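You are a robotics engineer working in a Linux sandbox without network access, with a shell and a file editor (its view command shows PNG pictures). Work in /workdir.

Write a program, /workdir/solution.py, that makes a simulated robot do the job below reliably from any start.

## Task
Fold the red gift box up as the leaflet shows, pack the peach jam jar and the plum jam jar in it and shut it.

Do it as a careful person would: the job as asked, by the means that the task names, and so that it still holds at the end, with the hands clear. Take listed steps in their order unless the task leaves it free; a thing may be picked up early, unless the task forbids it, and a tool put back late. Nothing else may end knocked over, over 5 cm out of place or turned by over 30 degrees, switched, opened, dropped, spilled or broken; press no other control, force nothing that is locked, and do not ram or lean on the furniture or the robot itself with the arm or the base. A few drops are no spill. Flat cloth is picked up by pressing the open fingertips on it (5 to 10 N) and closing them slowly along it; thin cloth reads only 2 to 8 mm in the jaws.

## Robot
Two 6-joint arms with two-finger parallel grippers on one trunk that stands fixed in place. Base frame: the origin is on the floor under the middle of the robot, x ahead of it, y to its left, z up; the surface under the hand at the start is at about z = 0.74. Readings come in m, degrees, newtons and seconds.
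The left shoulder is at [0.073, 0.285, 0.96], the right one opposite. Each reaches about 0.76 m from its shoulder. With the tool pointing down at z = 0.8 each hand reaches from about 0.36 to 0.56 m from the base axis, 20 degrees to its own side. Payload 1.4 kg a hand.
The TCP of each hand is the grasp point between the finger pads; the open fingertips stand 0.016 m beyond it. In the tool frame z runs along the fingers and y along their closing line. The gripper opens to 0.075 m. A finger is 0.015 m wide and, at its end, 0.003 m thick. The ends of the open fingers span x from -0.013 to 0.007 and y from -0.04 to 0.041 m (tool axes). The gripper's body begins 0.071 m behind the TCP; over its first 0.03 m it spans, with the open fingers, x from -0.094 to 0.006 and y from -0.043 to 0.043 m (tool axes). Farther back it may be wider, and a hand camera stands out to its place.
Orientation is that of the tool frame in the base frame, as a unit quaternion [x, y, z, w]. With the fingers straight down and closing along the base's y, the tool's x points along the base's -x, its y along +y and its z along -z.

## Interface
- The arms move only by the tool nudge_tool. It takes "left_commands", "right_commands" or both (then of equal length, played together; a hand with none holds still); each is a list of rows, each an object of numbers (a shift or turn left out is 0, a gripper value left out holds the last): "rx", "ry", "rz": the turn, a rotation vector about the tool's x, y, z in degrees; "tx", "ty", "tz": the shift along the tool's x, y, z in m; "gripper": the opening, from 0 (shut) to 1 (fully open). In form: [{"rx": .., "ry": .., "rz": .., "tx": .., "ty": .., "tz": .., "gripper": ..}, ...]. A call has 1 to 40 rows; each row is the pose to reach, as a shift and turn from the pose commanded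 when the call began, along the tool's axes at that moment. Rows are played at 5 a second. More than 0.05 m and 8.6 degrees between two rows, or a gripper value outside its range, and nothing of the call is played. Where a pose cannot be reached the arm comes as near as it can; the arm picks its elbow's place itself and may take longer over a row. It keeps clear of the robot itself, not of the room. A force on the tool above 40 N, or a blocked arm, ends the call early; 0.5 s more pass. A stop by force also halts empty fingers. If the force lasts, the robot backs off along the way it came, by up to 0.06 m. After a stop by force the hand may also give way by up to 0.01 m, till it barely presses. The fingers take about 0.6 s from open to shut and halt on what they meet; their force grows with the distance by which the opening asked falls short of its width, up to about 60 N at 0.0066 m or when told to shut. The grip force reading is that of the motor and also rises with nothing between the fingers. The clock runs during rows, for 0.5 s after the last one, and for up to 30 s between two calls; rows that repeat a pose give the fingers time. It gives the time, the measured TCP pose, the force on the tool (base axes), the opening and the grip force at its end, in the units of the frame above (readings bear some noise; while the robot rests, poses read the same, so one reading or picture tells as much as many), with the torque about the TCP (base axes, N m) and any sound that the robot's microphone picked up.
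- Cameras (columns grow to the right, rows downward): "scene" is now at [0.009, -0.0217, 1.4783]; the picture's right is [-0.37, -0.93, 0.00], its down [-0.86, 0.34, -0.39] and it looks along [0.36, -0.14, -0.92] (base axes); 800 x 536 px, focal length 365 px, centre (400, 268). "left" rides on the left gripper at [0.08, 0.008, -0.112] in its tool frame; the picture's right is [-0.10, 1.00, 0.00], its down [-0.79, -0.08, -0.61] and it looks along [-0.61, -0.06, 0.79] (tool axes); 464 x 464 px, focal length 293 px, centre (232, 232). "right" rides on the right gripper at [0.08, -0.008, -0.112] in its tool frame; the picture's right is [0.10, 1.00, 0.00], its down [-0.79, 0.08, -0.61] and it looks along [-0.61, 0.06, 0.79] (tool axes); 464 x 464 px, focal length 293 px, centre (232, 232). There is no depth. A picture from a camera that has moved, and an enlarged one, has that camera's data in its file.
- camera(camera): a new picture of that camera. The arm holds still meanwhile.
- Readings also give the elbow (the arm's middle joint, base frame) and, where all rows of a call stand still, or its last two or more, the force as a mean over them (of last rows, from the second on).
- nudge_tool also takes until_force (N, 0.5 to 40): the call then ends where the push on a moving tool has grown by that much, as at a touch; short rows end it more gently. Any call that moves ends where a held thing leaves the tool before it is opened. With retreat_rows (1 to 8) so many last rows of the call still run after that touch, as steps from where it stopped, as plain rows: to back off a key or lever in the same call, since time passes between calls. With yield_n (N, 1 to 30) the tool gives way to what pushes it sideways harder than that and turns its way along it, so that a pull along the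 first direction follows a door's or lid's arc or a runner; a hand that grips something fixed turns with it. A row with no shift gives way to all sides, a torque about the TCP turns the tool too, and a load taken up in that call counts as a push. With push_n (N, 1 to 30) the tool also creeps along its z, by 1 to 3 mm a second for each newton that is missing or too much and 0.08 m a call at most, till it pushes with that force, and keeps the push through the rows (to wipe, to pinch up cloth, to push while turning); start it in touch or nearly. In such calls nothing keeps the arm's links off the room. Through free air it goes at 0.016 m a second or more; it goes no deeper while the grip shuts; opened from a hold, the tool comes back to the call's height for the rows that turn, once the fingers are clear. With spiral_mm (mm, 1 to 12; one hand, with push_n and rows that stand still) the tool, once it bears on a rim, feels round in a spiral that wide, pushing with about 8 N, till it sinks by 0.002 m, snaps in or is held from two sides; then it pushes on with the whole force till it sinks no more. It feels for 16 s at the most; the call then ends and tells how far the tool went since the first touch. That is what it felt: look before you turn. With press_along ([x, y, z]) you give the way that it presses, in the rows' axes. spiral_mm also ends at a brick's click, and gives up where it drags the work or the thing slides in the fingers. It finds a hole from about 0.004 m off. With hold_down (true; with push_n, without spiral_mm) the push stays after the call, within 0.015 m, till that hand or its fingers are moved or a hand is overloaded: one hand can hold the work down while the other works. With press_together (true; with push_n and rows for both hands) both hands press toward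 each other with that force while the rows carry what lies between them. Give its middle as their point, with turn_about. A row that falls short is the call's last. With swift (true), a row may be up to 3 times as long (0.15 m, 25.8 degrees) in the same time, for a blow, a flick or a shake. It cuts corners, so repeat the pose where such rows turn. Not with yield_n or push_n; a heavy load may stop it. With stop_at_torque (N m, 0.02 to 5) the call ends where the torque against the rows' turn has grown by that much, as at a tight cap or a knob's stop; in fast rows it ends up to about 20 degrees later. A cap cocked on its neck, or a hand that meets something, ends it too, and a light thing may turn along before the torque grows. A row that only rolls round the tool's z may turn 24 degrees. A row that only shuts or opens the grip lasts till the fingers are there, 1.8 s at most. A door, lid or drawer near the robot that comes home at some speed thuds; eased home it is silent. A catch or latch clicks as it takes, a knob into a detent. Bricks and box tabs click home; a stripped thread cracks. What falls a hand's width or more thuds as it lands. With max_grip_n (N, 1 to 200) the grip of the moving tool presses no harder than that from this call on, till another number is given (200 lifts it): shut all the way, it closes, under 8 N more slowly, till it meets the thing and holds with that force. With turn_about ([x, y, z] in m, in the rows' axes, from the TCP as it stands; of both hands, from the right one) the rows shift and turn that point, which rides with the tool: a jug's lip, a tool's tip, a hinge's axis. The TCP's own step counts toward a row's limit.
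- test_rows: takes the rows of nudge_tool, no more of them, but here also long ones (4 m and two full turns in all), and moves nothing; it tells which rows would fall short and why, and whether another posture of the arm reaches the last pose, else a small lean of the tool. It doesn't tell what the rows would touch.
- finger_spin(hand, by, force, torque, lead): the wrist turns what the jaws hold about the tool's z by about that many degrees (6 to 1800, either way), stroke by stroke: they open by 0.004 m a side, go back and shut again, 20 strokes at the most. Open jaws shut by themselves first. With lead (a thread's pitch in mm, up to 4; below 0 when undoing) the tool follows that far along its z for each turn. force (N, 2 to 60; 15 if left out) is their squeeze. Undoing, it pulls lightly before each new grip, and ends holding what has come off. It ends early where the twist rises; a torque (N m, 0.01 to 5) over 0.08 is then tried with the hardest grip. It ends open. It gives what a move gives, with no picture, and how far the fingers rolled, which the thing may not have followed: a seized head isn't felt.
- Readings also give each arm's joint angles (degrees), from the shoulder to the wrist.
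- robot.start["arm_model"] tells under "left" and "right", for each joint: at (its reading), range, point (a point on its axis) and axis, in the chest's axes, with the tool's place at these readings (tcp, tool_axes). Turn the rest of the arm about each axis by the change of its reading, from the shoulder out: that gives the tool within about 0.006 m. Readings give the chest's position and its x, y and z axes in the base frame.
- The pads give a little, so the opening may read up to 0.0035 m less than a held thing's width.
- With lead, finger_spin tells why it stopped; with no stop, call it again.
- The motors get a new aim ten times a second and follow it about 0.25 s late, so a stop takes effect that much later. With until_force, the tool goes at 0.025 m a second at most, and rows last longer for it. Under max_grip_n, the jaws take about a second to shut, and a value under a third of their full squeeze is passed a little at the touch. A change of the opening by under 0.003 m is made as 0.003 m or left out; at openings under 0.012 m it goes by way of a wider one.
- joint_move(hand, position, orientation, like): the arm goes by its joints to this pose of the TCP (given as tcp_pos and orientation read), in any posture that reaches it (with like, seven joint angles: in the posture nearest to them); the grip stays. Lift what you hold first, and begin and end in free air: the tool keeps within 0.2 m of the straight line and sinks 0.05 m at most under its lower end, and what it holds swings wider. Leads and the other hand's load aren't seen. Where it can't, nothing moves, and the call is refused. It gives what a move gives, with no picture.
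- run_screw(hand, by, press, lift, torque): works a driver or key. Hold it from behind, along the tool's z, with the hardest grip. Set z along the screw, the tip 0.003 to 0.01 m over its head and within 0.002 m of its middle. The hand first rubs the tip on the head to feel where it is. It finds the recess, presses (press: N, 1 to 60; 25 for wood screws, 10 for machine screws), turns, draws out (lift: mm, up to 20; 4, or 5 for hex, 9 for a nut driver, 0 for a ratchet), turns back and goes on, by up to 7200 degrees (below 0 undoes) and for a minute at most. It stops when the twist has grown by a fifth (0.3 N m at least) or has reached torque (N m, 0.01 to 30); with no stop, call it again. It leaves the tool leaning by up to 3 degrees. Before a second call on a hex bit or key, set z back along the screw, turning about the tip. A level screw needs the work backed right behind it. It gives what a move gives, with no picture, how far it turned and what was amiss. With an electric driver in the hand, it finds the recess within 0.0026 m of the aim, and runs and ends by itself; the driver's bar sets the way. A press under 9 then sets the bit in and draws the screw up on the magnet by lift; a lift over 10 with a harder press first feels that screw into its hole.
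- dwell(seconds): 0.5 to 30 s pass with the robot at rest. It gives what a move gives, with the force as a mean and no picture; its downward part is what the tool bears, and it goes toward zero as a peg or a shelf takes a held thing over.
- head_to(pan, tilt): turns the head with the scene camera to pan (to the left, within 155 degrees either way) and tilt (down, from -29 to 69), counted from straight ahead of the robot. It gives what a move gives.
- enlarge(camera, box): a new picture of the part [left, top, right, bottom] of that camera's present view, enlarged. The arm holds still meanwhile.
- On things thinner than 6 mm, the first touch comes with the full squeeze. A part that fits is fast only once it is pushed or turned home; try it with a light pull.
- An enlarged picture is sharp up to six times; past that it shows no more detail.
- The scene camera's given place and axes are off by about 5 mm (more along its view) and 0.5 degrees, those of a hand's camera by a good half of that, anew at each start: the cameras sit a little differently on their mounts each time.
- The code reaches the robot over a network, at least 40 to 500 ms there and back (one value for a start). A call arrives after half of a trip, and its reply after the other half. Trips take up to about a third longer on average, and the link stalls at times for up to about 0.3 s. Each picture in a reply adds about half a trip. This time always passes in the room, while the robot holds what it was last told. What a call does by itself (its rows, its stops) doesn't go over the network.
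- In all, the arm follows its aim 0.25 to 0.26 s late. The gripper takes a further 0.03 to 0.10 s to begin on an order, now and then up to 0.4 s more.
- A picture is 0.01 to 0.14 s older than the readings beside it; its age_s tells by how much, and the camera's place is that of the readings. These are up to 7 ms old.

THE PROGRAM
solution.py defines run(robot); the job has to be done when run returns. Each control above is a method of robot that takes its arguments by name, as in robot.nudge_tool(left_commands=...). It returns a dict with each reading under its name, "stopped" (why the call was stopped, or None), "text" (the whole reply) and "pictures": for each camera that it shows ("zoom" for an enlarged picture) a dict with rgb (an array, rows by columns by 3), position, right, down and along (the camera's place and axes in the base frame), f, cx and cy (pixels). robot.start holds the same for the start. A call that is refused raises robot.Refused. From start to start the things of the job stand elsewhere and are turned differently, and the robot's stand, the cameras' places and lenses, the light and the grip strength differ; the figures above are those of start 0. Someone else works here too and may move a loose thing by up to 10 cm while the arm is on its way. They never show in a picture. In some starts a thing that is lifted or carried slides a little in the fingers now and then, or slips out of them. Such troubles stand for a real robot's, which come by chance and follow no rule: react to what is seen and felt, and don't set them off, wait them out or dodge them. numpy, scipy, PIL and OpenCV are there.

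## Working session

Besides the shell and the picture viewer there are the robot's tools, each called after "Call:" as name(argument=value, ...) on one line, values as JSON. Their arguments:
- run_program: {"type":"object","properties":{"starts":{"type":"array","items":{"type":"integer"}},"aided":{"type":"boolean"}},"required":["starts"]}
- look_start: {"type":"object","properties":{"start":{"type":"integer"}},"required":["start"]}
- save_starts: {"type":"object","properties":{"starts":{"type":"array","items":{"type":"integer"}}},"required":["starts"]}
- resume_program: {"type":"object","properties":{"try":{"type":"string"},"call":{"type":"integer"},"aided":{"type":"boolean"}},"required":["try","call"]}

Start 0 reads:
t: 0.0
left_tcp_pos: [0.2735, -0.0071, 0.9784]
left_orientation: [0.001, 1.0, -0.002, 0.003]
left_wrist_force: [0.6, -0.1, -0.5]
left_wrist_torque: [0.0, -0.01, 0.0]
left_grip_width: 0.075
left_grip_force: 0.0
left_joint angles: [50.1, 29.2, 0.0, 68.1, 82.4, 90.1, 49.9]
left_elbow: [0.155, 0.186, 1.1901]
right_tcp_pos: [0.2522, -0.302, 0.9982]
right_orientation: [-0.002, 1.0, 0.002, -0.001]
right_wrist_force: [-0.6, 0.3, 0.4]
right_wrist_torque: [0.01, -0.03, 0.0]
right_grip_width: 0.075
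right_grip_force: 0.0
right_joint angles: [-0.6, -7.6, 0.0, 107.5, 80.2, 89.8, -0.7]
right_elbow: [0.0449, -0.3, 1.222]
chest position: [-0.0, 0.0001, 0.9599]
chest axes: [[1.0, 0.0, 0.0], [0.0, 1.0, 0.0], [0.0, 0.0, 1.0]]
head pan, tilt: [-21.5, 67.4]
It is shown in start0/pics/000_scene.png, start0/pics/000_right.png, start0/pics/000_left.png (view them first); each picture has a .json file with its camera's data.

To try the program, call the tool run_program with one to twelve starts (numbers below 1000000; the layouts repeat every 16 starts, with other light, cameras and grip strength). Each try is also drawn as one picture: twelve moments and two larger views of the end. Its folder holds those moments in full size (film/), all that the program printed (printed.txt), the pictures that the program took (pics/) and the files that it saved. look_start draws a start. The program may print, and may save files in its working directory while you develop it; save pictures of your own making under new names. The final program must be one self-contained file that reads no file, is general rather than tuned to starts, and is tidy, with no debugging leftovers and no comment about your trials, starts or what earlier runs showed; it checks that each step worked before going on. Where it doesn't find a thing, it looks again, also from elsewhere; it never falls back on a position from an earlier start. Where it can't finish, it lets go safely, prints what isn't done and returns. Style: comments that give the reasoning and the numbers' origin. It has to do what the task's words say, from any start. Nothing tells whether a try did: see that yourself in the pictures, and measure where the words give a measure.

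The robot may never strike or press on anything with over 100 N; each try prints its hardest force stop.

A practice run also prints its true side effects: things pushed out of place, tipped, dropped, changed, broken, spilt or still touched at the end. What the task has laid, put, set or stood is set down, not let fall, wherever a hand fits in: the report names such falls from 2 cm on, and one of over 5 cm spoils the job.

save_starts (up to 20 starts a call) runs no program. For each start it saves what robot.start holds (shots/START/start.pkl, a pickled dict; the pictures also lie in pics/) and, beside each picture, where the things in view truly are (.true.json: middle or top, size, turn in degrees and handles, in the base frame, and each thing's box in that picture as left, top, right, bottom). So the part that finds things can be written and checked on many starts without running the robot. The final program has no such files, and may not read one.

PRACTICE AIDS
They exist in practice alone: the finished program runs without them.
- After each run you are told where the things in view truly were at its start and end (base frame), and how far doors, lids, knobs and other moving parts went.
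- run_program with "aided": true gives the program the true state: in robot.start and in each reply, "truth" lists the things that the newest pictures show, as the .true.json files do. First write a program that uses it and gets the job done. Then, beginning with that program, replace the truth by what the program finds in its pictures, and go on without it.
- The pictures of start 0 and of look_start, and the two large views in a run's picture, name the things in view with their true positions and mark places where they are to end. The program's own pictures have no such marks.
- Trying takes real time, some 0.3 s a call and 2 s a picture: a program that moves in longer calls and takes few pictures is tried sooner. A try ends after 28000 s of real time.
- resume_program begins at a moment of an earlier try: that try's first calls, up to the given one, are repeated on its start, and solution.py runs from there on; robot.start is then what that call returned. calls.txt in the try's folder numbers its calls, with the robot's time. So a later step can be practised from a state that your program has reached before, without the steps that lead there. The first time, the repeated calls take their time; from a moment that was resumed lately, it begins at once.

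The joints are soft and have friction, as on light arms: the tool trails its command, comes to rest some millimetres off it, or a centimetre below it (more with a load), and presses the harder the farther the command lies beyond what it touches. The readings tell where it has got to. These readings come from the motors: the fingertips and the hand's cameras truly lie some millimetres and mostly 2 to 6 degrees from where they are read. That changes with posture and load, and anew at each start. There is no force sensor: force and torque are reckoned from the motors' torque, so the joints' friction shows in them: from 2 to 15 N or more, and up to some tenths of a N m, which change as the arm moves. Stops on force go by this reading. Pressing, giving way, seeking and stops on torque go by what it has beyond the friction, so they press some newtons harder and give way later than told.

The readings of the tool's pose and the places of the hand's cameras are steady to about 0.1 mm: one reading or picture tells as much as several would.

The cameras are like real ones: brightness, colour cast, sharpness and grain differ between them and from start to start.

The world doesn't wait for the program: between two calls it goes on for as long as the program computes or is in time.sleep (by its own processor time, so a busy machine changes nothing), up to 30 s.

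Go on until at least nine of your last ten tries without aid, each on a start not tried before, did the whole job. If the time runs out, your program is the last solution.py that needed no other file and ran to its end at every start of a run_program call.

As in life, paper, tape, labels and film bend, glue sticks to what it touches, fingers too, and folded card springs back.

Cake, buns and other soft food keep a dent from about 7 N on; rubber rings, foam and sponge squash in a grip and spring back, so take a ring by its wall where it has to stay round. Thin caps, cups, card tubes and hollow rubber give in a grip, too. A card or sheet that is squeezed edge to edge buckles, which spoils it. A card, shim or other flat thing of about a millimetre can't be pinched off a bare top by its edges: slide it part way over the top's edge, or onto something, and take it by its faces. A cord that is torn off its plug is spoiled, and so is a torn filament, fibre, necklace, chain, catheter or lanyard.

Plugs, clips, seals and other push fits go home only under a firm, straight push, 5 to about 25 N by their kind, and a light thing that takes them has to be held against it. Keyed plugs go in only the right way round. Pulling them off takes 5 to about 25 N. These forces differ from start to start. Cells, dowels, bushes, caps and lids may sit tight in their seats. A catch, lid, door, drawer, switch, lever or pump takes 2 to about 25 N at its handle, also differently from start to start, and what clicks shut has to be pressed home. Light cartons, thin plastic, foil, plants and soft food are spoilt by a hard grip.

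```bash
cd /workdir; ls -laR . | head -50; cat start0/pics/*.json; nproc; free -g; python3 -c "import cv2, scipy, numpy; print(cv2.__version__, scipy.__version__, numpy.__version__)"
```

```text
.:
total 16
drwxr-xr-x  4 agent agent 4096 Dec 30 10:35 .
drwxr-xr-x 22 root  root  4096 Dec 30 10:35 ..
drwxr-xr-x  2 agent agent 4096 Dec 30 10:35 pics
drwxr-xr-x  3 agent agent 4096 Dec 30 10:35 start0

./pics:
total 8
drwxr-xr-x 2 agent agent 4096 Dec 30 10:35 .
drwxr-xr-x 4 agent agent 4096 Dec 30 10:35 ..

./start0:
total 12
drwxr-xr-x 3 agent agent 4096 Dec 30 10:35 .
drwxr-xr-x 4 agent agent 4096 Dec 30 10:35 ..
drwxr-xr-x 2 agent agent 4096 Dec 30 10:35 pics

./start0/pics:
total 1236
drwxr-xr-x 2 agent agent   4096 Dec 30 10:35 .
drwxr-xr-x 3 agent agent   4096 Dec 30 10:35 ..
-rw-r--r-- 1 agent agent    197 Jan  1  1970 000_left.json
-rw-r--r-- 1 agent agent 325560 Jan  1  1970 000_left.png
-rw-r--r-- 1 agent agent    199 Jan  1  1970 000_right.json
-rw-r--r-- 1 agent agent 287840 Jan  1  1970 000_right.png
-rw-r--r-- 1 agent agent    198 Jan  1  1970 000_scene.json
-rw-r--r-- 1 agent agent 623707 Jan  1  1970 000_scene.png
{"position": [0.192, 0.0012, 1.0895], "right": [0.0986, 0.9951, -0.0027], "down": [0.7839, -0.076, 0.6162], "along": [0.613, -0.0628, -0.7876], "f": 292.8, "cx": 232.0, "cy": 232.0, "age_s": 0.015}{"position": [0.1716, -0.3103, 1.1101], "right": [-0.1015, 0.9948, 0.0034], "down": [0.7877, 0.0783, 0.6111], "along": [0.6077, 0.0646, -0.7916], "f": 292.8, "cx": 232.0, "cy": 232.0, "age_s": 0.027}{"position": [0.009, -0.0217, 1.4783], "right": [-0.3669, -0.9303, 0.0], "down": [-0.8586, 0.3386, -0.385], "along": [0.3581, -0.1413, -0.9229], "f": 364.9, "cx": 400.0, "cy": 268.0, "age_s": 0.044}2
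               total        used        free      shared  buff/cache   available
Mem:               3           0           3           0           0           3
Swap:              0           0           0
4.12.0 1.16.1 2.3.5
```

View /workdir/start0/pics/000_scene.png

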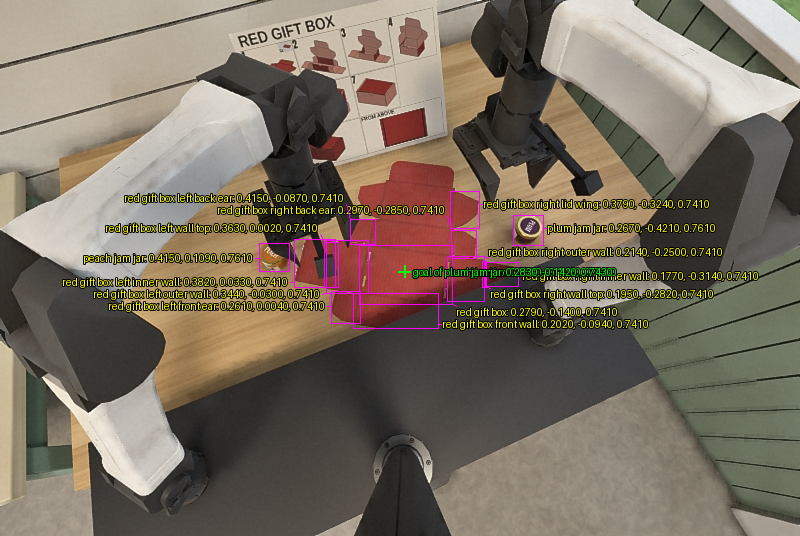

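View /workdir/start0/pics/000_right.png

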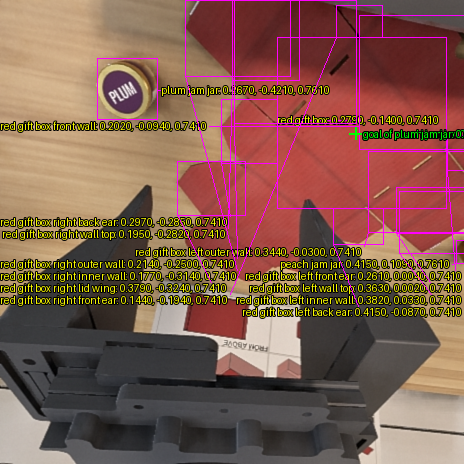

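View /workdir/start0/pics/000_left.png

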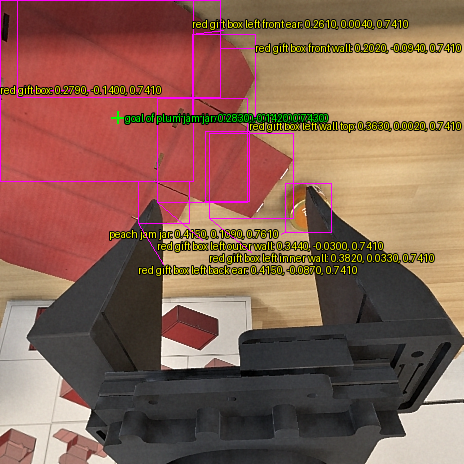

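Call:
save_starts(starts=[0,1,2,3,4,5,6,7,8,9,10,11,12,13,14,15])

```text
shots/0: start.pkl, pics/000_scene.true.json, pics/000_right.true.json, pics/000_left.true.json
shots/1: start.pkl, pics/000_scene.true.json, pics/000_right.true.json, pics/000_left.true.json
shots/2: start.pkl, pics/000_scene.true.json, pics/000_right.true.json, pics/000_left.true.json
shots/3: start.pkl, pics/000_scene.true.json, pics/000_right.true.json, pics/000_left.true.json
shots/4: start.pkl, pics/000_scene.true.json, pics/000_right.true.json, pics/000_left.true.json
shots/5: start.pkl, pics/000_scene.true.json, pics/000_right.true.json, pics/000_left.true.json
shots/6: start.pkl, pics/000_scene.true.json, pics/000_right.true.json, pics/000_left.true.json
shots/7: start.pkl, pics/000_scene.true.json, pics/000_right.true.json, pics/000_left.true.json
shots/8: start.pkl, pics/000_scene.true.json, pics/000_right.true.json, pics/000_left.true.json
shots/9: start.pkl, pics/000_scene.true.json, pics/000_right.true.json, pics/000_left.true.json
shots/10: start.pkl, pics/000_scene.true.json, pics/000_right.true.json, pics/000_left.true.json
shots/11: start.pkl, pics/000_scene.true.json, pics/000_right.true.json, pics/000_left.true.json
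shots/12: start.pkl, pics/000_scene.true.json, pics/000_right.true.json, pics/000_left.true.json
shots/13: start.pkl, pics/000_scene.true.json, pics/000_right.true.json, pics/000_left.true.json
shots/14: start.pkl, pics/000_scene.true.json, pics/000_right.true.json, pics/000_left.true.json
shots/15: start.pkl, pics/000_scene.true.json, pics/000_right.true.json, pics/000_left.true.json
```

```bash
cd /workdir; ls -R shots/0; cat shots/0/pics/000_scene.true.json; echo; python3 -c "
import pickle
s=pickle.load(open('shots/0/start.pkl','rb'))
for k,v in s.items():
    if k!='pictures': print(k, v)
    else:
        for c,p in v.items(): print(c,{a:(b if a!='rgb' else b.shape) for a,b in p.items()})
"
```

```text
shots/0:
pics
start.pkl

shots/0/pics:
000_left.json
000_left.png
000_left.true.json
000_right.json
000_right.png
000_right.true.json
000_scene.json
000_scene.png
000_scene.true.json
{"time_s": 0.0, "things": [{"name": "red gift box", "centre": [0.279, -0.14, 0.741], "size": [0.186, 0.113, 0.003], "yaw": -121.0, "tilt": 0, "foot_top_z": [0.74, 0.743], "box": [359, 245, 452, 304]}, {"name": "peach jam jar", "centre": [0.415, 0.109, 0.761], "size": [0.054, 0.054, 0.042], "yaw": -147.0, "tilt": 0, "foot_top_z": [0.74, 0.782], "box": [259, 243, 289, 271]}, {"name": "red gift box inside", "top": [0.283, -0.142, 0.743], "size": [0.142, 0.086], "yaw": -121.0}, {"name": "plum jam jar", "centre": [0.267, -0.421, 0.761], "size": [0.054, 0.054, 0.042], "yaw": 124.0, "tilt": 0, "foot_top_z": [0.74, 0.782], "box": [513, 215, 543, 245]}, {"name": "red gift box left front ear", "centre": [0.261, 0.004, 0.741], "handles": [[0.275, 0.019, 0.741]], "moves": "turns", "axis": [0.86, -0.51, 0.0], "pivot": [0.247, -0.016, 0.741], "now": -0.0, "shut_open": [90.0, 0.0], "box": [331, 291,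 360, 323]}, {"name": "red gift box left outer wall", "centre": [0.344, -0.03, 0.741], "moves": "turns", "axis": [0.86, -0.51, 0.0], "pivot": [0.327, -0.06, 0.741], "now": -0.0, "shut_open": [90.0, 0.0], "box": [326, 240, 368, 293]}, {"name": "red gift box left wall top", "centre": [0.363, 0.002, 0.741], "moves": "turns", "axis": [0.86, -0.51, 0.0], "pivot": [0.362, -0.001, 0.741], "now": 0.0, "shut_open": [90.0, 0.0], "box": [324, 242, 338, 287]}, {"name": "red gift box left inner wall", "centre": [0.382, 0.033, 0.741], "handles": [[0.395, 0.055, 0.741]], "moves": "turns", "axis": [0.86, -0.51, 0.0], "pivot": [0.365, 0.004, 0.741], "now": 0.0, "shut_open": [90.0, 0.0], "box": [294, 239, 335, 287]}, {"name": "red gift box right back ear", "centre": [0.297, -0.285, 0.741], "handles": [[0.284, -0.299, 0.741]], "moves": "turns", "axis": [-0.86, 0.51, 0.0], "pivot": [0.312, -0.264, 0.741], "now": 0.0, "shut_open": [90.0, 0.0], "box": [451, 230, 476, 258]}, {"name": "red gift box front wall", "centre": [0.202, -0.094, 0.741], "moves": "turns", "axis": [0.51, 0.86, 0.0], "pivot": [0.231, -0.111, 0.741], "now": 0.0, "shut_open": [90.0, 0.0], "box": [353, 293, 438, 328]}, {"name": "red gift box right wall top", "centre": [0.195, -0.282, 0.741], "moves": "turns", "axis": [-0.86, 0.51, 0.0], "pivot": [0.197, -0.279, 0.741], "now": 0.0, "shut_open": [90.0, 0.0], "box": [482, 261, 486, 287]}, {"name": "red gift box right outer wall", "centre": [0.214, -0.25, 0.741], "moves": "turns", "axis": [-0.86, 0.51, 0.0], "pivot": [0.232, -0.22, 0.741], "now": -0.0, "shut_open": [90.0, 0.0], "box": [447, 256, 484, 301]}, {"name": "red gift box right inner wall", "centre": [0.177, -0.314, 0.741], "handles": [[0.164, -0.336, 0.741]], "moves": "turns", "axis": [-0.86, 0.51, 0.0], "pivot": [0.194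, -0.285, 0.741], "now": 0.0, "shut_open": [90.0, 0.0], "box": [485, 262, 518, 286]}, {"name": "red gift box left back ear", "centre": [0.415, -0.087, 0.741], "handles": [[0.421, -0.068, 0.741]], "moves": "turns", "axis": [0.86, -0.51, 0.0], "pivot": [0.404, -0.109, 0.741], "now": 0.0, "shut_open": [90.0, 0.0], "box": [350, 219, 375, 244]}, {"name": "red gift box right lid wing", "centre": [0.379, -0.324, 0.741], "handles": [[0.375, -0.352, 0.741]], "moves": "turns", "axis": [-0.86, 0.51, 0.0], "pivot": [0.391, -0.301, 0.741], "now": 0.0, "shut_open": [90.0, 0.0], "box": [450, 191, 479, 228]}, {"name": "red gift box right front ear", "centre": [0.144, -0.194, 0.741], "handles": [[0.138, -0.212, 0.741]], "moves": "turns", "axis": [-0.86, 0.51, 0.0], "pivot": [0.155, -0.171, 0.741], "now": -0.0, "shut_open": [90.0, 0.0]}]}
stopped None
text t: 0.0
left_tcp_pos: [0.2735, -0.0071, 0.9784]
left_orientation: [0.001, 1.0, -0.002, 0.003]
left_wrist_force: [0.6, -0.1, -0.5]
left_wrist_torque: [0.0, -0.01, 0.0]
left_grip_width: 0.075
left_grip_force: 0.0
left_joint angles: [50.1, 29.2, 0.0, 68.1, 82.4, 90.1, 49.9]
left_elbow: [0.155, 0.186, 1.1901]
right_tcp_pos: [0.2522, -0.302, 0.9982]
right_orientation: [-0.002, 1.0, 0.002, -0.001]
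right_wrist_force: [-0.6, 0.3, 0.4]
right_wrist_torque: [0.01, -0.03, 0.0]
right_grip_width: 0.075
right_grip_force: 0.0
right_joint angles: [-0.6, -7.6, 0.0, 107.5, 80.2, 89.8, -0.7]
right_elbow: [0.0449, -0.3, 1.222]
chest position: [-0.0, 0.0001, 0.9599]
chest axes: [[1.0, 0.0, 0.0], [0.0, 1.0, 0.0], [0.0, 0.0, 1.0]]
head pan, tilt: [-21.5, 67.4]
t 0.0
left_tcp_pos [0.2735, -0.0071, 0.9784]
left_orientation [0.001, 1.0, -0.002, 0.003]
left_wrist_force [0.6, -0.1, -0.5]
left_wrist_torque [0.0, -0.01, 0.0]
left_grip_width 0.075
left_grip_force 0.0
left_joint angles [50.1, 29.2, 0.0, 68.1, 82.4, 90.1, 49.9]
left_elbow [0.155, 0.186, 1.1901]
right_tcp_pos [0.2522, -0.302, 0.9982]
right_orientation [-0.002, 1.0, 0.002, -0.001]
right_wrist_force [-0.6, 0.3, 0.4]
right_wrist_torque [0.01, -0.03, 0.0]
right_grip_width 0.075
right_grip_force 0.0
right_joint angles [-0.6, -7.6, 0.0, 107.5, 80.2, 89.8, -0.7]
right_elbow [0.0449, -0.3, 1.222]
chest position [-0.0, 0.0001, 0.9599]
chest axes [[1.0, 0.0, 0.0], [0.0, 1.0, 0.0], [0.0, 0.0, 1.0]]
head pan, tilt [-21.5, 67.4]
scene {'position': array([ 0.009 , -0.0217,  1.4783]), 'right': array([-0.3669, -0.9303,  0.    ]), 'down': array([-0.8586,  0.3386, -0.385 ]), 'along': array([ 0.3581, -0.1413, -0.9229]), 'f': 364.9, 'cx': 400.0, 'cy': 268.0, 'age_s': 0.044, 'rgb': (536, 800, 3)}
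right {'position': array([ 0.1716, -0.3103,  1.1101]), 'right': array([-0.1015,  0.9948,  0.0034]), 'down': array([0.7877, 0.0783, 0.6111]), 'along': array([ 0.6077,  0.0646, -0.7916]), 'f': 292.8, 'cx': 232.0, 'cy': 232.0, 'age_s': 0.027, 'rgb': (464, 464, 3)}
left {'position': array([0.192 , 0.0012, 1.0895]), 'right': array([ 0.0986,  0.9951, -0.0027]), 'down': array([ 0.7839, -0.076 ,  0.6162]), 'along': array([ 0.613 , -0.0628, -0.7876]), 'f': 292.8, 'cx': 232.0, 'cy': 232.0, 'age_s': 0.015, 'rgb': (464, 464, 3)}
arm_model {'left': {'at': [50.07, 29.2, 0.0, 68.06, 82.4, 90.08, 49.95], 'range': [[-148.0, 173.0], [-88.0, 118.0], [0.0, 0.0], [2.0, 175.0], [-88.0, 88.0], [2.0, 178.0], [-118.0, 118.0]], 'point': [[0.06, 0.3, -0.0409], [0.0728, 0.2846, 0.0], [0.0728, 0.2846, 0.0], [0.1555, 0.1859, 0.2305], [0.3163, -0.0063, 0.259], [0.342, -0.0369, 0.1853], [0.3168, -0.0068, 0.1497]], 'axis': [[0.0, 0.0, -1.0], [0.7669, 0.6418, 0.0], [0.0, 0.0, 0.0], [0.7669, 0.6418, 0.0], [0.7669, 0.6418, 0.0], [0.6418, -0.7669, 0.006], [-0.0049, 0.0038, 1.0]], 'slides': [False, False, False, False, False, False, False], 'tcp': [0.2734, -0.0072, 0.0185], 'tool_axes': [[-1.0, 0.0022, -0.0049], [0.0022, 1.0, -0.0037], [0.0049, -0.0038, -1.0]]}, 'right': {'at': [-0.56, -7.6, 0.0, 107.53, 80.18, 89.85, -0.74], 'range': [[-148.0, 173.0], [-88.0, 118.0], [0.0, 0.0], [2.0, 175.0], [-88.0, 88.0], [2.0, 178.0], [-118.0, 118.0]], 'point': [[0.06, -0.3, -0.0409], [0.08, -0.3002, 0.0], [0.08, -0.3002, 0.0], [0.0451, -0.2998, 0.2617], [0.2967, -0.3023, 0.2785], [0.3361, -0.3027, 0.2045], [0.2965, -0.3022, 0.1692]], 'axis': [[0.0, 0.0, 1.0], [0.0097, 1.0, 0.0], [0.0, 0.0, 0.0], [0.0097, 1.0, 0.0], [0.0097, 1.0, 0.0], [-1.0, 0.0097, 0.0018], [-0.0018, 0.0027, -1.0]], 'slides': [False, False, False, False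, False, False, False], 'tcp': [0.2523, -0.302, 0.0383], 'tool_axes': [[-1.0, -0.0032, 0.0018], [-0.0032, 1.0, 0.0027], [-0.0018, 0.0027, -1.0]]}}
```

View /workdir/shots/0/pics/000_scene.png

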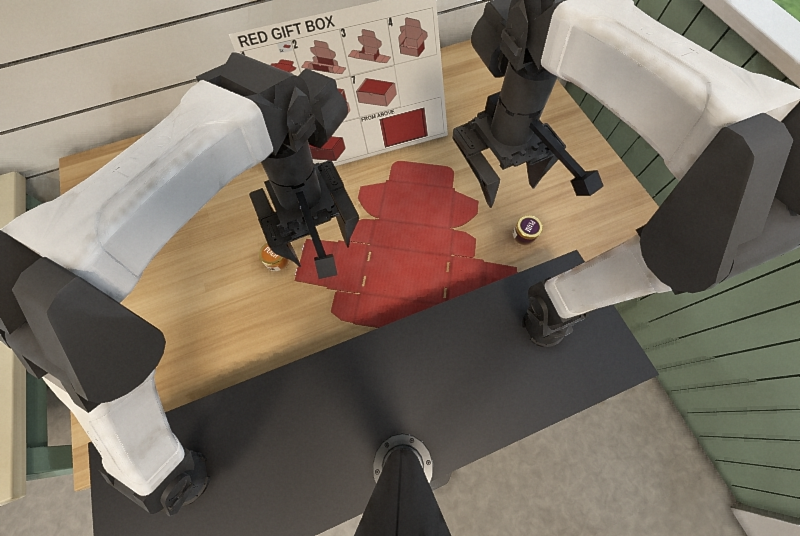

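```bash
cd /workdir; python3 -c "
from PIL import Image
for g in range(2):
    im=Image.new('RGB',(1600,536*2))
    for i in range(4):
        pass
for g in range(4):
    im=Image.new('RGB',(1600,1072))
    for i in range(4):
        im.paste(Image.open(f'shots/{g*4+i}/pics/000_scene.png'),((i%2)*800,(i//2)*536))
    im.save(f'pics/m{g}.png')
import json
for s in range(16):
    T={}
    for c in ['scene','left','right']:
        for t in json.load(open(f'shots/{s}/pics/000_{c}.true.json'))['things']: T[t['name']]=t
    print(s)
    for n,t in T.items():
        if 'moves' not in t: print('   ',n,t.get('centre',t.get('top')),t['size'],t['yaw'])
"
```

```text
0
    red gift box [0.279, -0.14, 0.741] [0.186, 0.113, 0.003] -121.0
    peach jam jar [0.415, 0.109, 0.761] [0.054, 0.054, 0.042] -147.0
    red gift box inside [0.283, -0.142, 0.743] [0.142, 0.086] -121.0
    plum jam jar [0.267, -0.421, 0.761] [0.054, 0.054, 0.042] 124.0
1
    red gift box [0.523, -0.17, 0.741] [0.186, 0.113, 0.003] 17.0
    peach jam jar [0.41, 0.271, 0.761] [0.054, 0.054, 0.042] -102.0
    red gift box inside [0.522, -0.166, 0.743] [0.142, 0.086] 17.0
    plum jam jar [0.542, -0.447, 0.761] [0.054, 0.054, 0.042] -83.0
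2
    red gift box [0.408, -0.059, 0.741] [0.186, 0.113, 0.003] -94.0
    peach jam jar [0.488, 0.273, 0.761] [0.054, 0.054, 0.042] -65.0
    red gift box inside [0.412, -0.059, 0.743] [0.142, 0.086] -94.0
    plum jam jar [0.243, -0.339, 0.761] [0.054, 0.054, 0.042] -74.0
3
    red gift box [0.315, 0.026, 0.741] [0.186, 0.113, 0.003] -61.0
    peach jam jar [0.432, 0.442, 0.761] [0.054, 0.054, 0.042] -4.0
    red gift box inside [0.319, 0.028, 0.743] [0.142, 0.086] -61.0
    plum jam jar [0.406, -0.322, 0.761] [0.054, 0.054, 0.042] -87.0
4
    red gift box [0.453, 0.066, 0.741] [0.186, 0.113, 0.003] -12.0
    peach jam jar [0.511, 0.417, 0.761] [0.054, 0.054, 0.042] 83.0
    red gift box inside [0.454, 0.07, 0.743] [0.142, 0.086] -12.0
    plum jam jar [0.439, -0.266, 0.761] [0.054, 0.054, 0.042] 17.0
5
    red gift box [0.429, -0.06, 0.741] [0.186, 0.113, 0.003] -59.0
    peach jam jar [0.455, 0.321, 0.761] [0.054, 0.054, 0.042] -147.0
    red gift box inside [0.432, -0.058, 0.743] [0.142, 0.086] -59.0
    plum jam jar [0.441, -0.363, 0.761] [0.054, 0.054, 0.042] 106.0
6
    red gift box [0.369, 0.094, 0.741] [0.186, 0.113, 0.003] -157.0
    peach jam jar [0.314, 0.37, 0.761] [0.054, 0.054, 0.042] 165.0
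    red gift box inside [0.371, 0.09, 0.743] [0.142, 0.086] -157.0
    plum jam jar [0.344, -0.392, 0.761] [0.054, 0.054, 0.042] 4.0
7
    red gift box [0.398, -0.094, 0.741] [0.186, 0.113, 0.003] 178.0
    peach jam jar [0.338, 0.173, 0.761] [0.054, 0.054, 0.042] 95.0
    red gift box inside [0.398, -0.098, 0.743] [0.142, 0.086] 178.0
    plum jam jar [0.26, -0.433, 0.761] [0.054, 0.054, 0.042] -97.0
8
    red gift box [0.434, 0.086, 0.741] [0.186, 0.113, 0.003] 155.0
    peach jam jar [0.303, 0.28, 0.761] [0.054, 0.054, 0.042] 113.0
    red gift box inside [0.433, 0.082, 0.743] [0.142, 0.086] 155.0
    plum jam jar [0.407, -0.349, 0.761] [0.054, 0.054, 0.042] -129.0
9
    red gift box [0.267, 0.016, 0.741] [0.186, 0.113, 0.003] -110.0
    peach jam jar [0.463, 0.341, 0.761] [0.054, 0.054, 0.042] -59.0
    red gift box inside [0.271, 0.015, 0.743] [0.142, 0.086] -110.0
    plum jam jar [0.272, -0.27, 0.761] [0.054, 0.054, 0.042] -60.0
10
    red gift box [0.473, 0.114, 0.741] [0.186, 0.113, 0.003] 180.0
    peach jam jar [0.351, 0.377, 0.761] [0.054, 0.054, 0.042] -92.0
    red gift box inside [0.473, 0.11, 0.743] [0.142, 0.086] 180.0
    plum jam jar [0.421, -0.369, 0.761] [0.054, 0.054, 0.042] 124.0
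11
    red gift box [0.411, 0.088, 0.741] [0.186, 0.113, 0.003] -87.0
    peach jam jar [0.526, 0.279, 0.761] [0.054, 0.054, 0.042] -118.0
    red gift box inside [0.415, 0.088, 0.743] [0.142, 0.086] -87.0
    plum jam jar [0.279, -0.309, 0.761] [0.054, 0.054, 0.042] 103.0
12
    red gift box [0.42, -0.073, 0.741] [0.186, 0.113, 0.003] -27.0
    peach jam jar [0.351, 0.188, 0.761] [0.054, 0.054, 0.042] -70.0
    red gift box inside [0.421, -0.069, 0.743] [0.142, 0.086] -27.0
    plum jam jar [0.456, -0.318, 0.761] [0.054, 0.054, 0.042] 88.0
13
    red gift box [0.393, 0.063, 0.741] [0.186, 0.113, 0.003] -83.0
    peach jam jar [0.379, 0.373, 0.761] [0.054, 0.054, 0.042] 123.0
    red gift box inside [0.397, 0.063, 0.743] [0.142, 0.086] -83.0
    plum jam jar [0.475, -0.242, 0.761] [0.054, 0.054, 0.042] 105.0
14
    red gift box [0.374, 0.066, 0.741] [0.186, 0.113, 0.003] 176.0
    peach jam jar [0.348, 0.435, 0.761] [0.054, 0.054, 0.042] -14.0
    red gift box inside [0.374, 0.062, 0.743] [0.142, 0.086] 176.0
    plum jam jar [0.409, -0.286, 0.761] [0.054, 0.054, 0.042] -45.0
15
    red gift box [0.385, -0.063, 0.741] [0.186, 0.113, 0.003] -7.0
    peach jam jar [0.396, 0.323, 0.761] [0.054, 0.054, 0.042] -144.0
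    red gift box inside [0.385, -0.059, 0.743] [0.142, 0.086] -7.0
    plum jam jar [0.282, -0.354, 0.761] [0.054, 0.054, 0.042] -50.0
```

View /workdir/pics/m0.png

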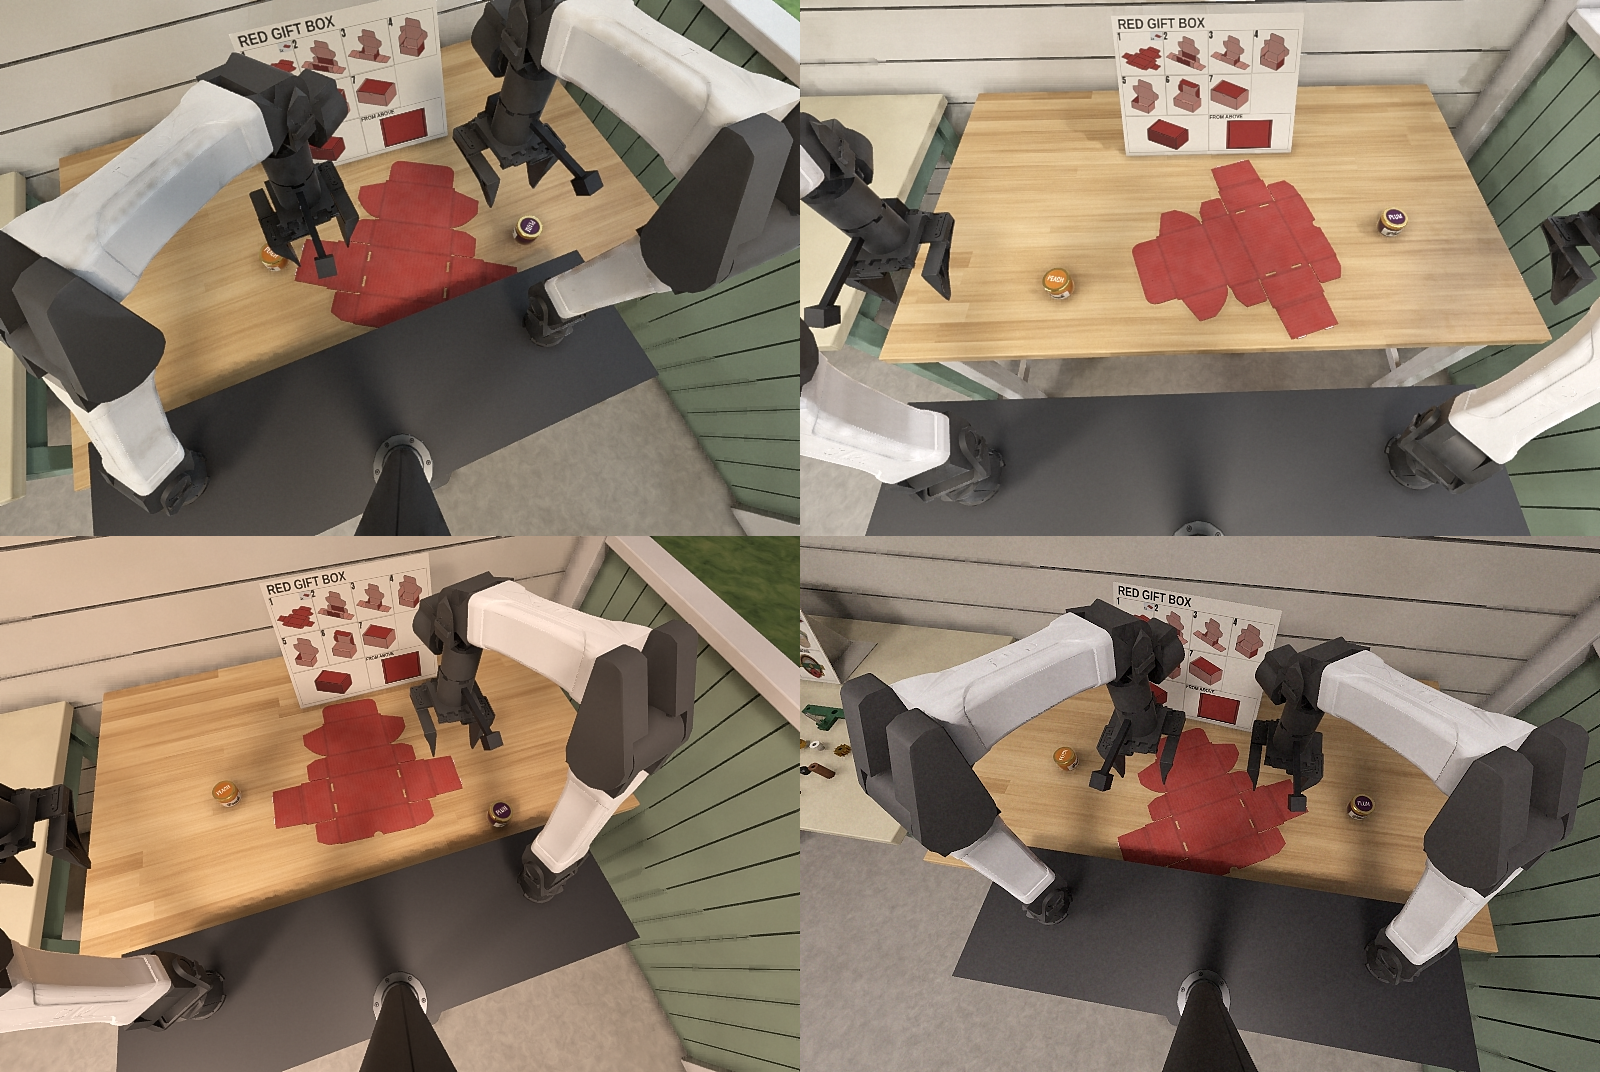

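View /workdir/pics/m1.png

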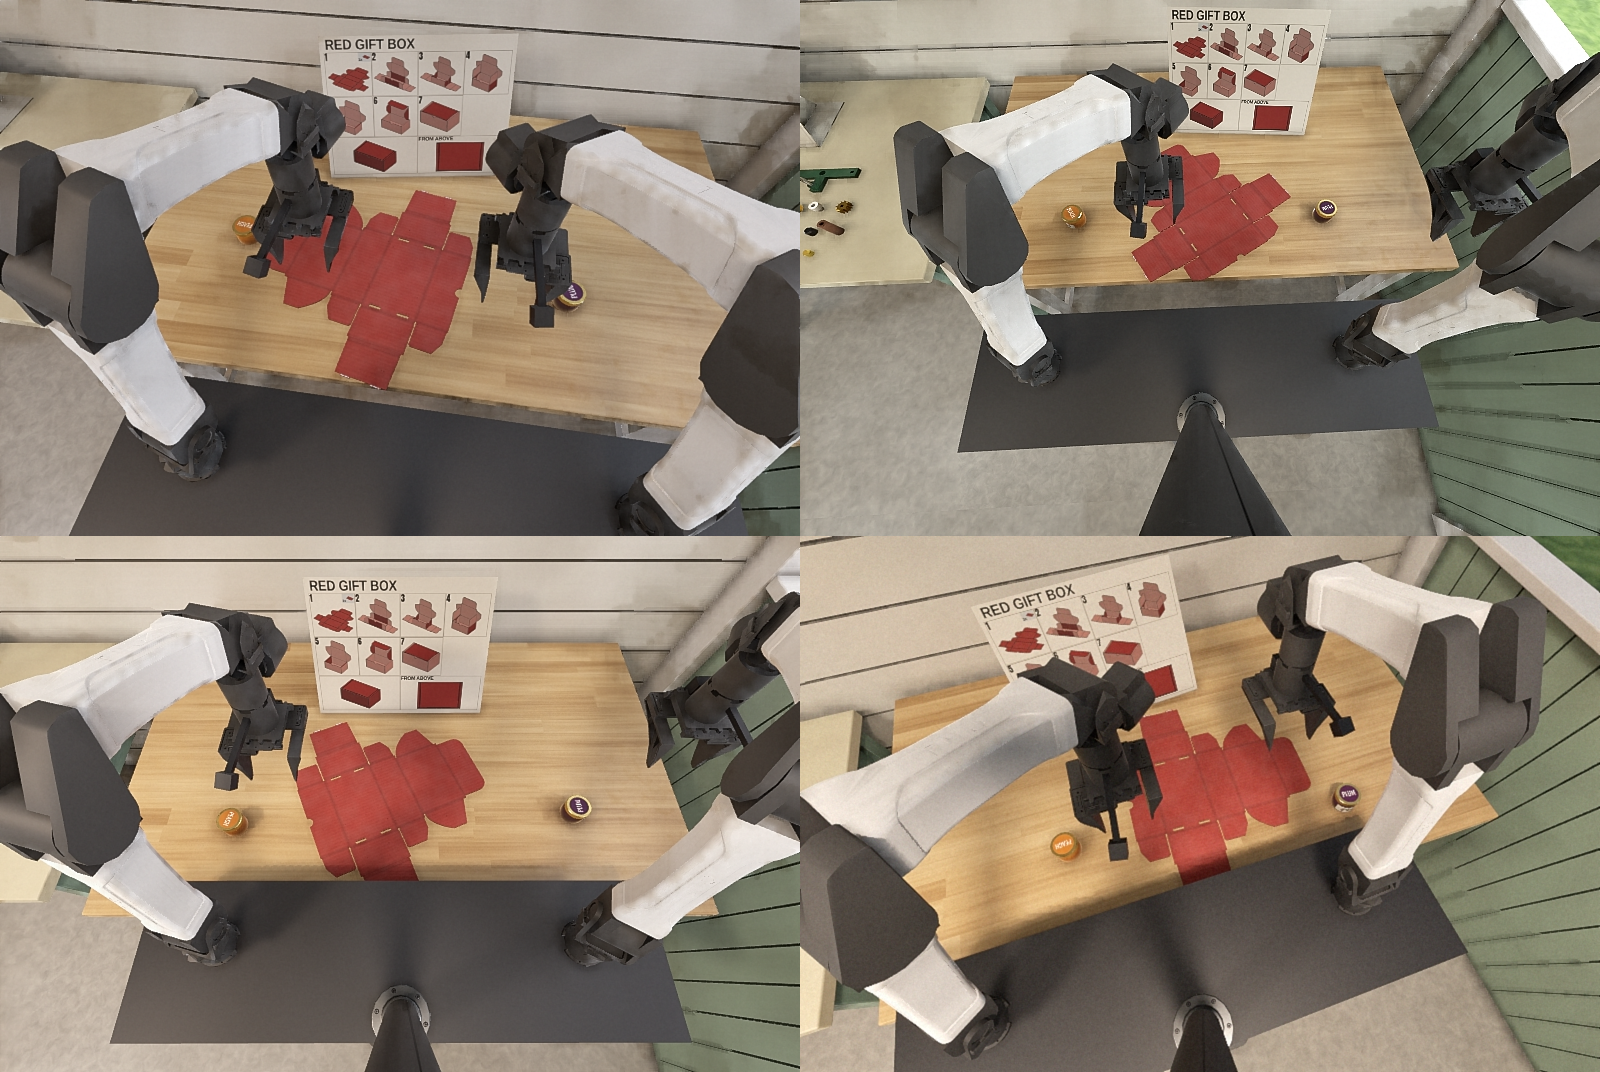

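View /workdir/pics/m2.png

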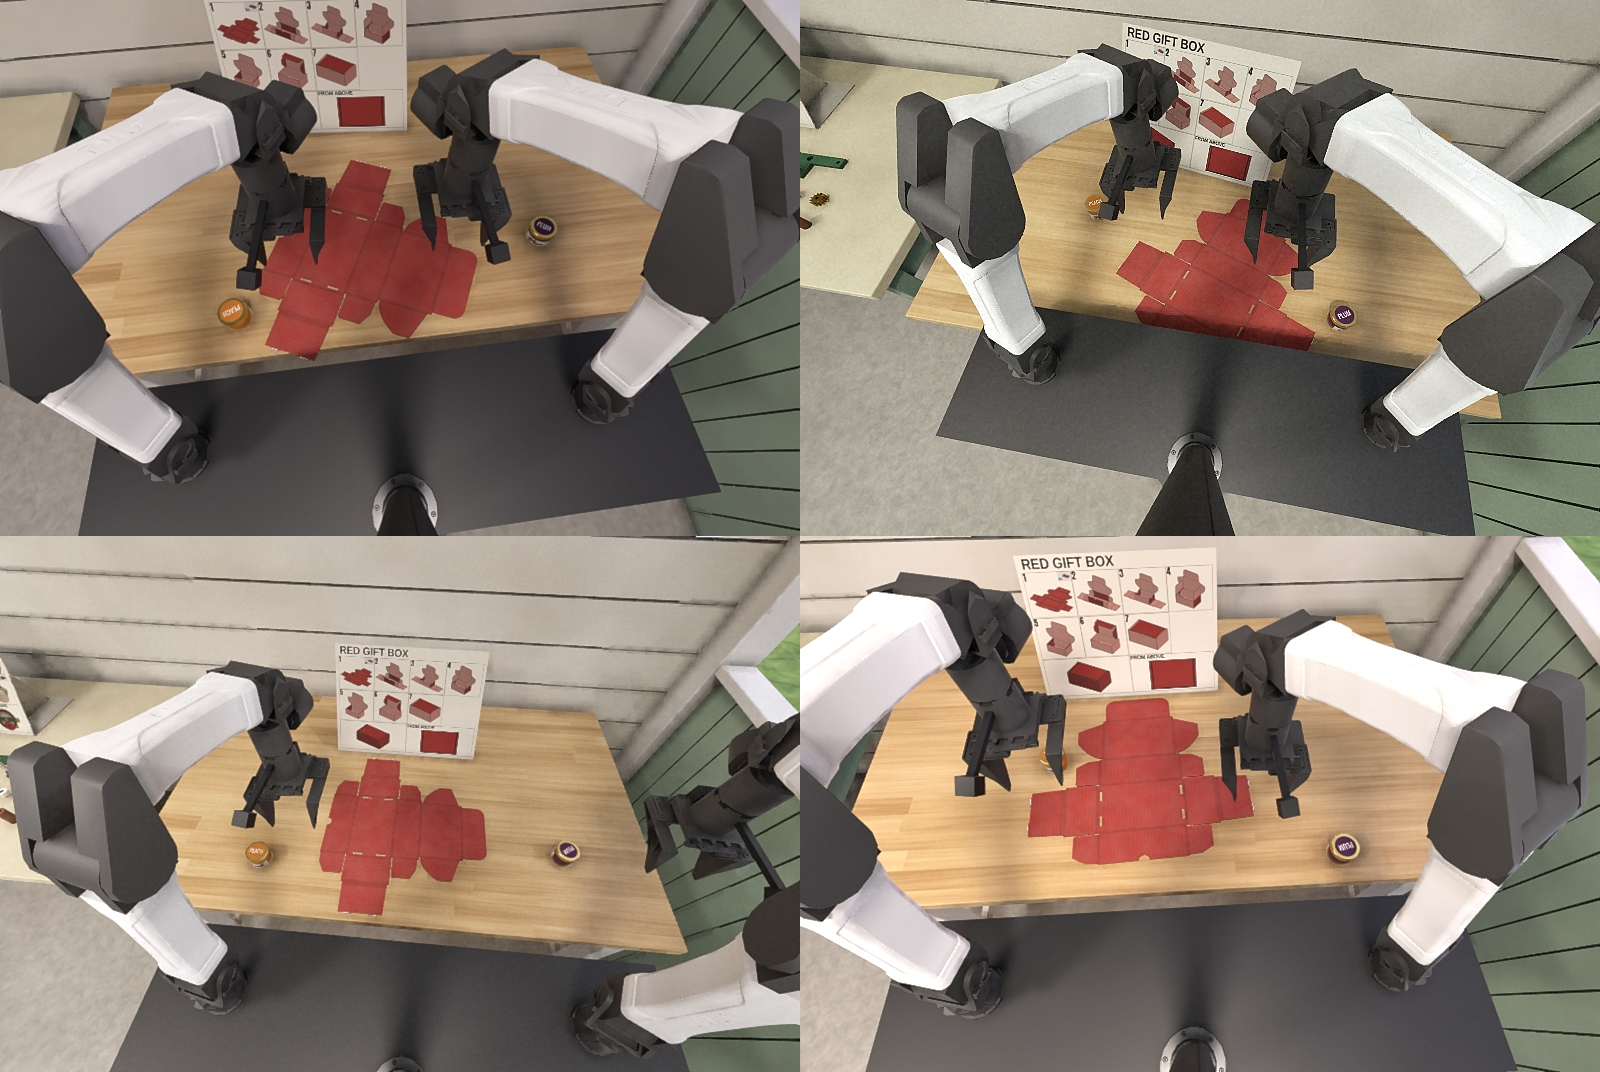

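View /workdir/pics/m3.png

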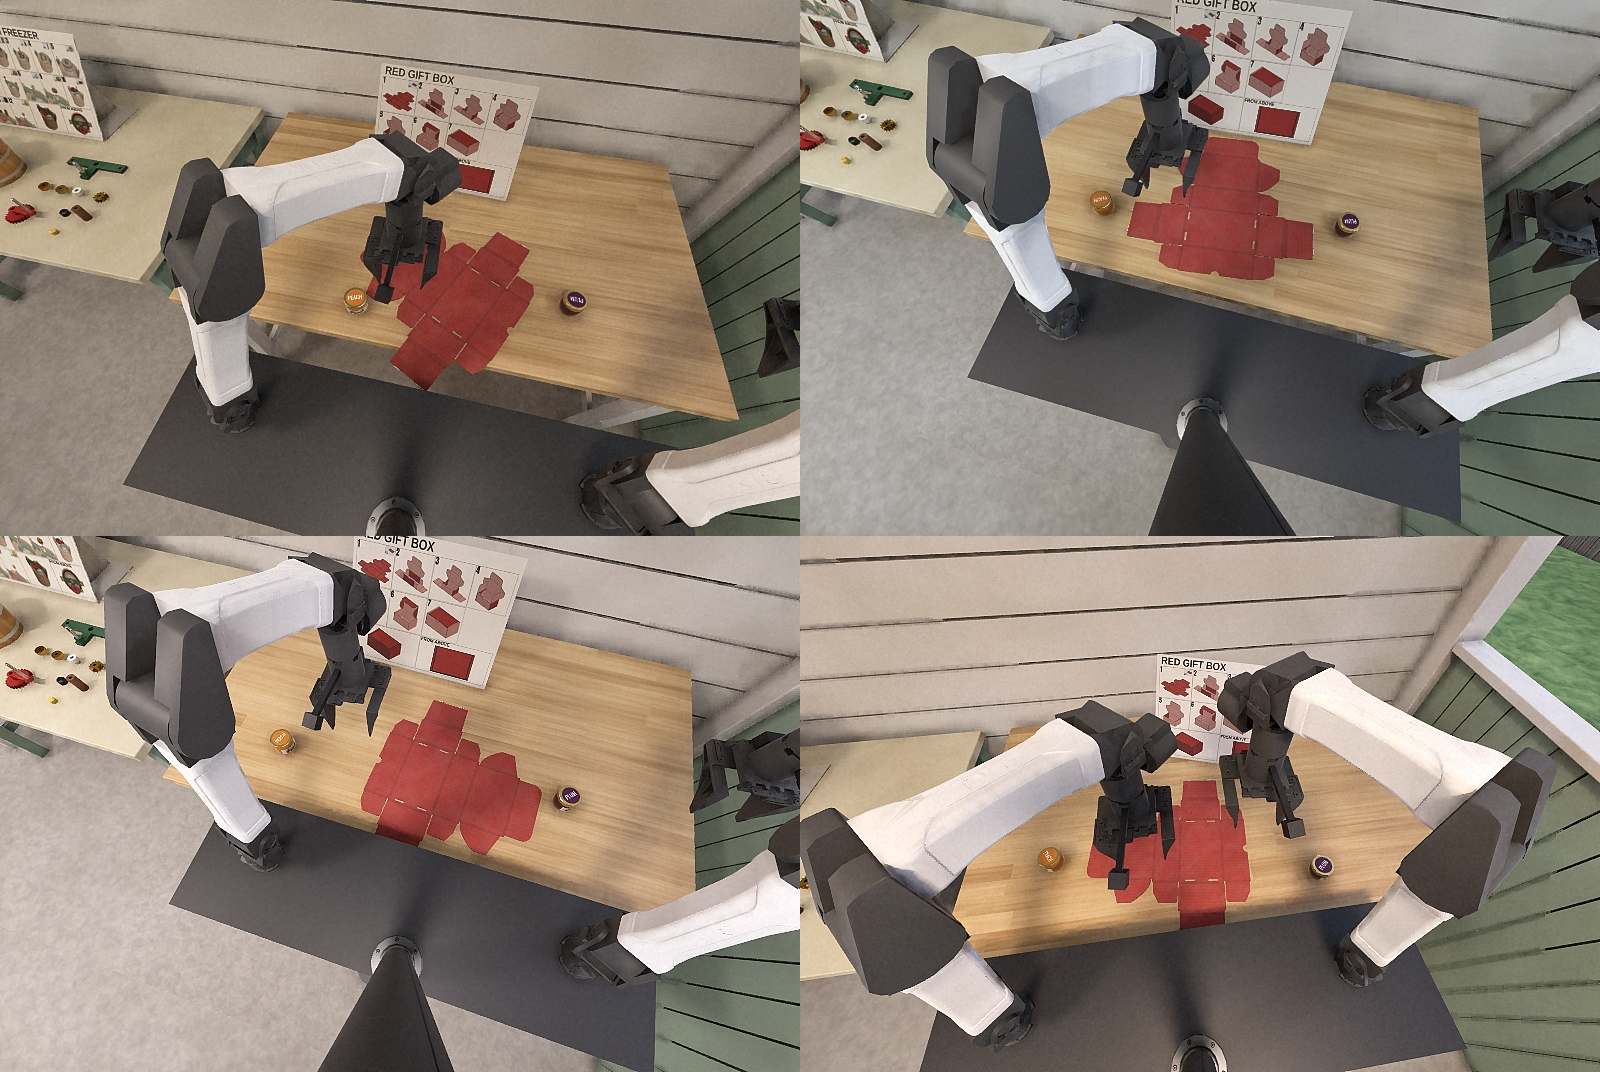

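```bash
cd /workdir; cat > solution.py <<'EOF'
import numpy as np, pickle
def run(robot):
    s=robot.start
    print(s['text'])
    for t in s.get('truth',[]): print(t)
    r=robot.enlarge(camera='scene', box=[305,10,505,160])
    print(r['text'])
    r=robot.enlarge(camera='scene', box=[310,25,410,120])
    r=robot.enlarge(camera='scene', box=[400,25,500,120])
    r=robot.enlarge(camera='scene', box=[320,150,550,345])
    r=robot.enlarge(camera='scene', box=[420,220,550,345])
    r=robot.enlarge(camera='scene', box=[325,200,445,325])
    r=robot.enlarge(camera='scene', box=[400,150,530,260])
    print(r['pictures']['zoom']['rgb'].shape, r.keys())
EOF
```

```text
(no output)
```

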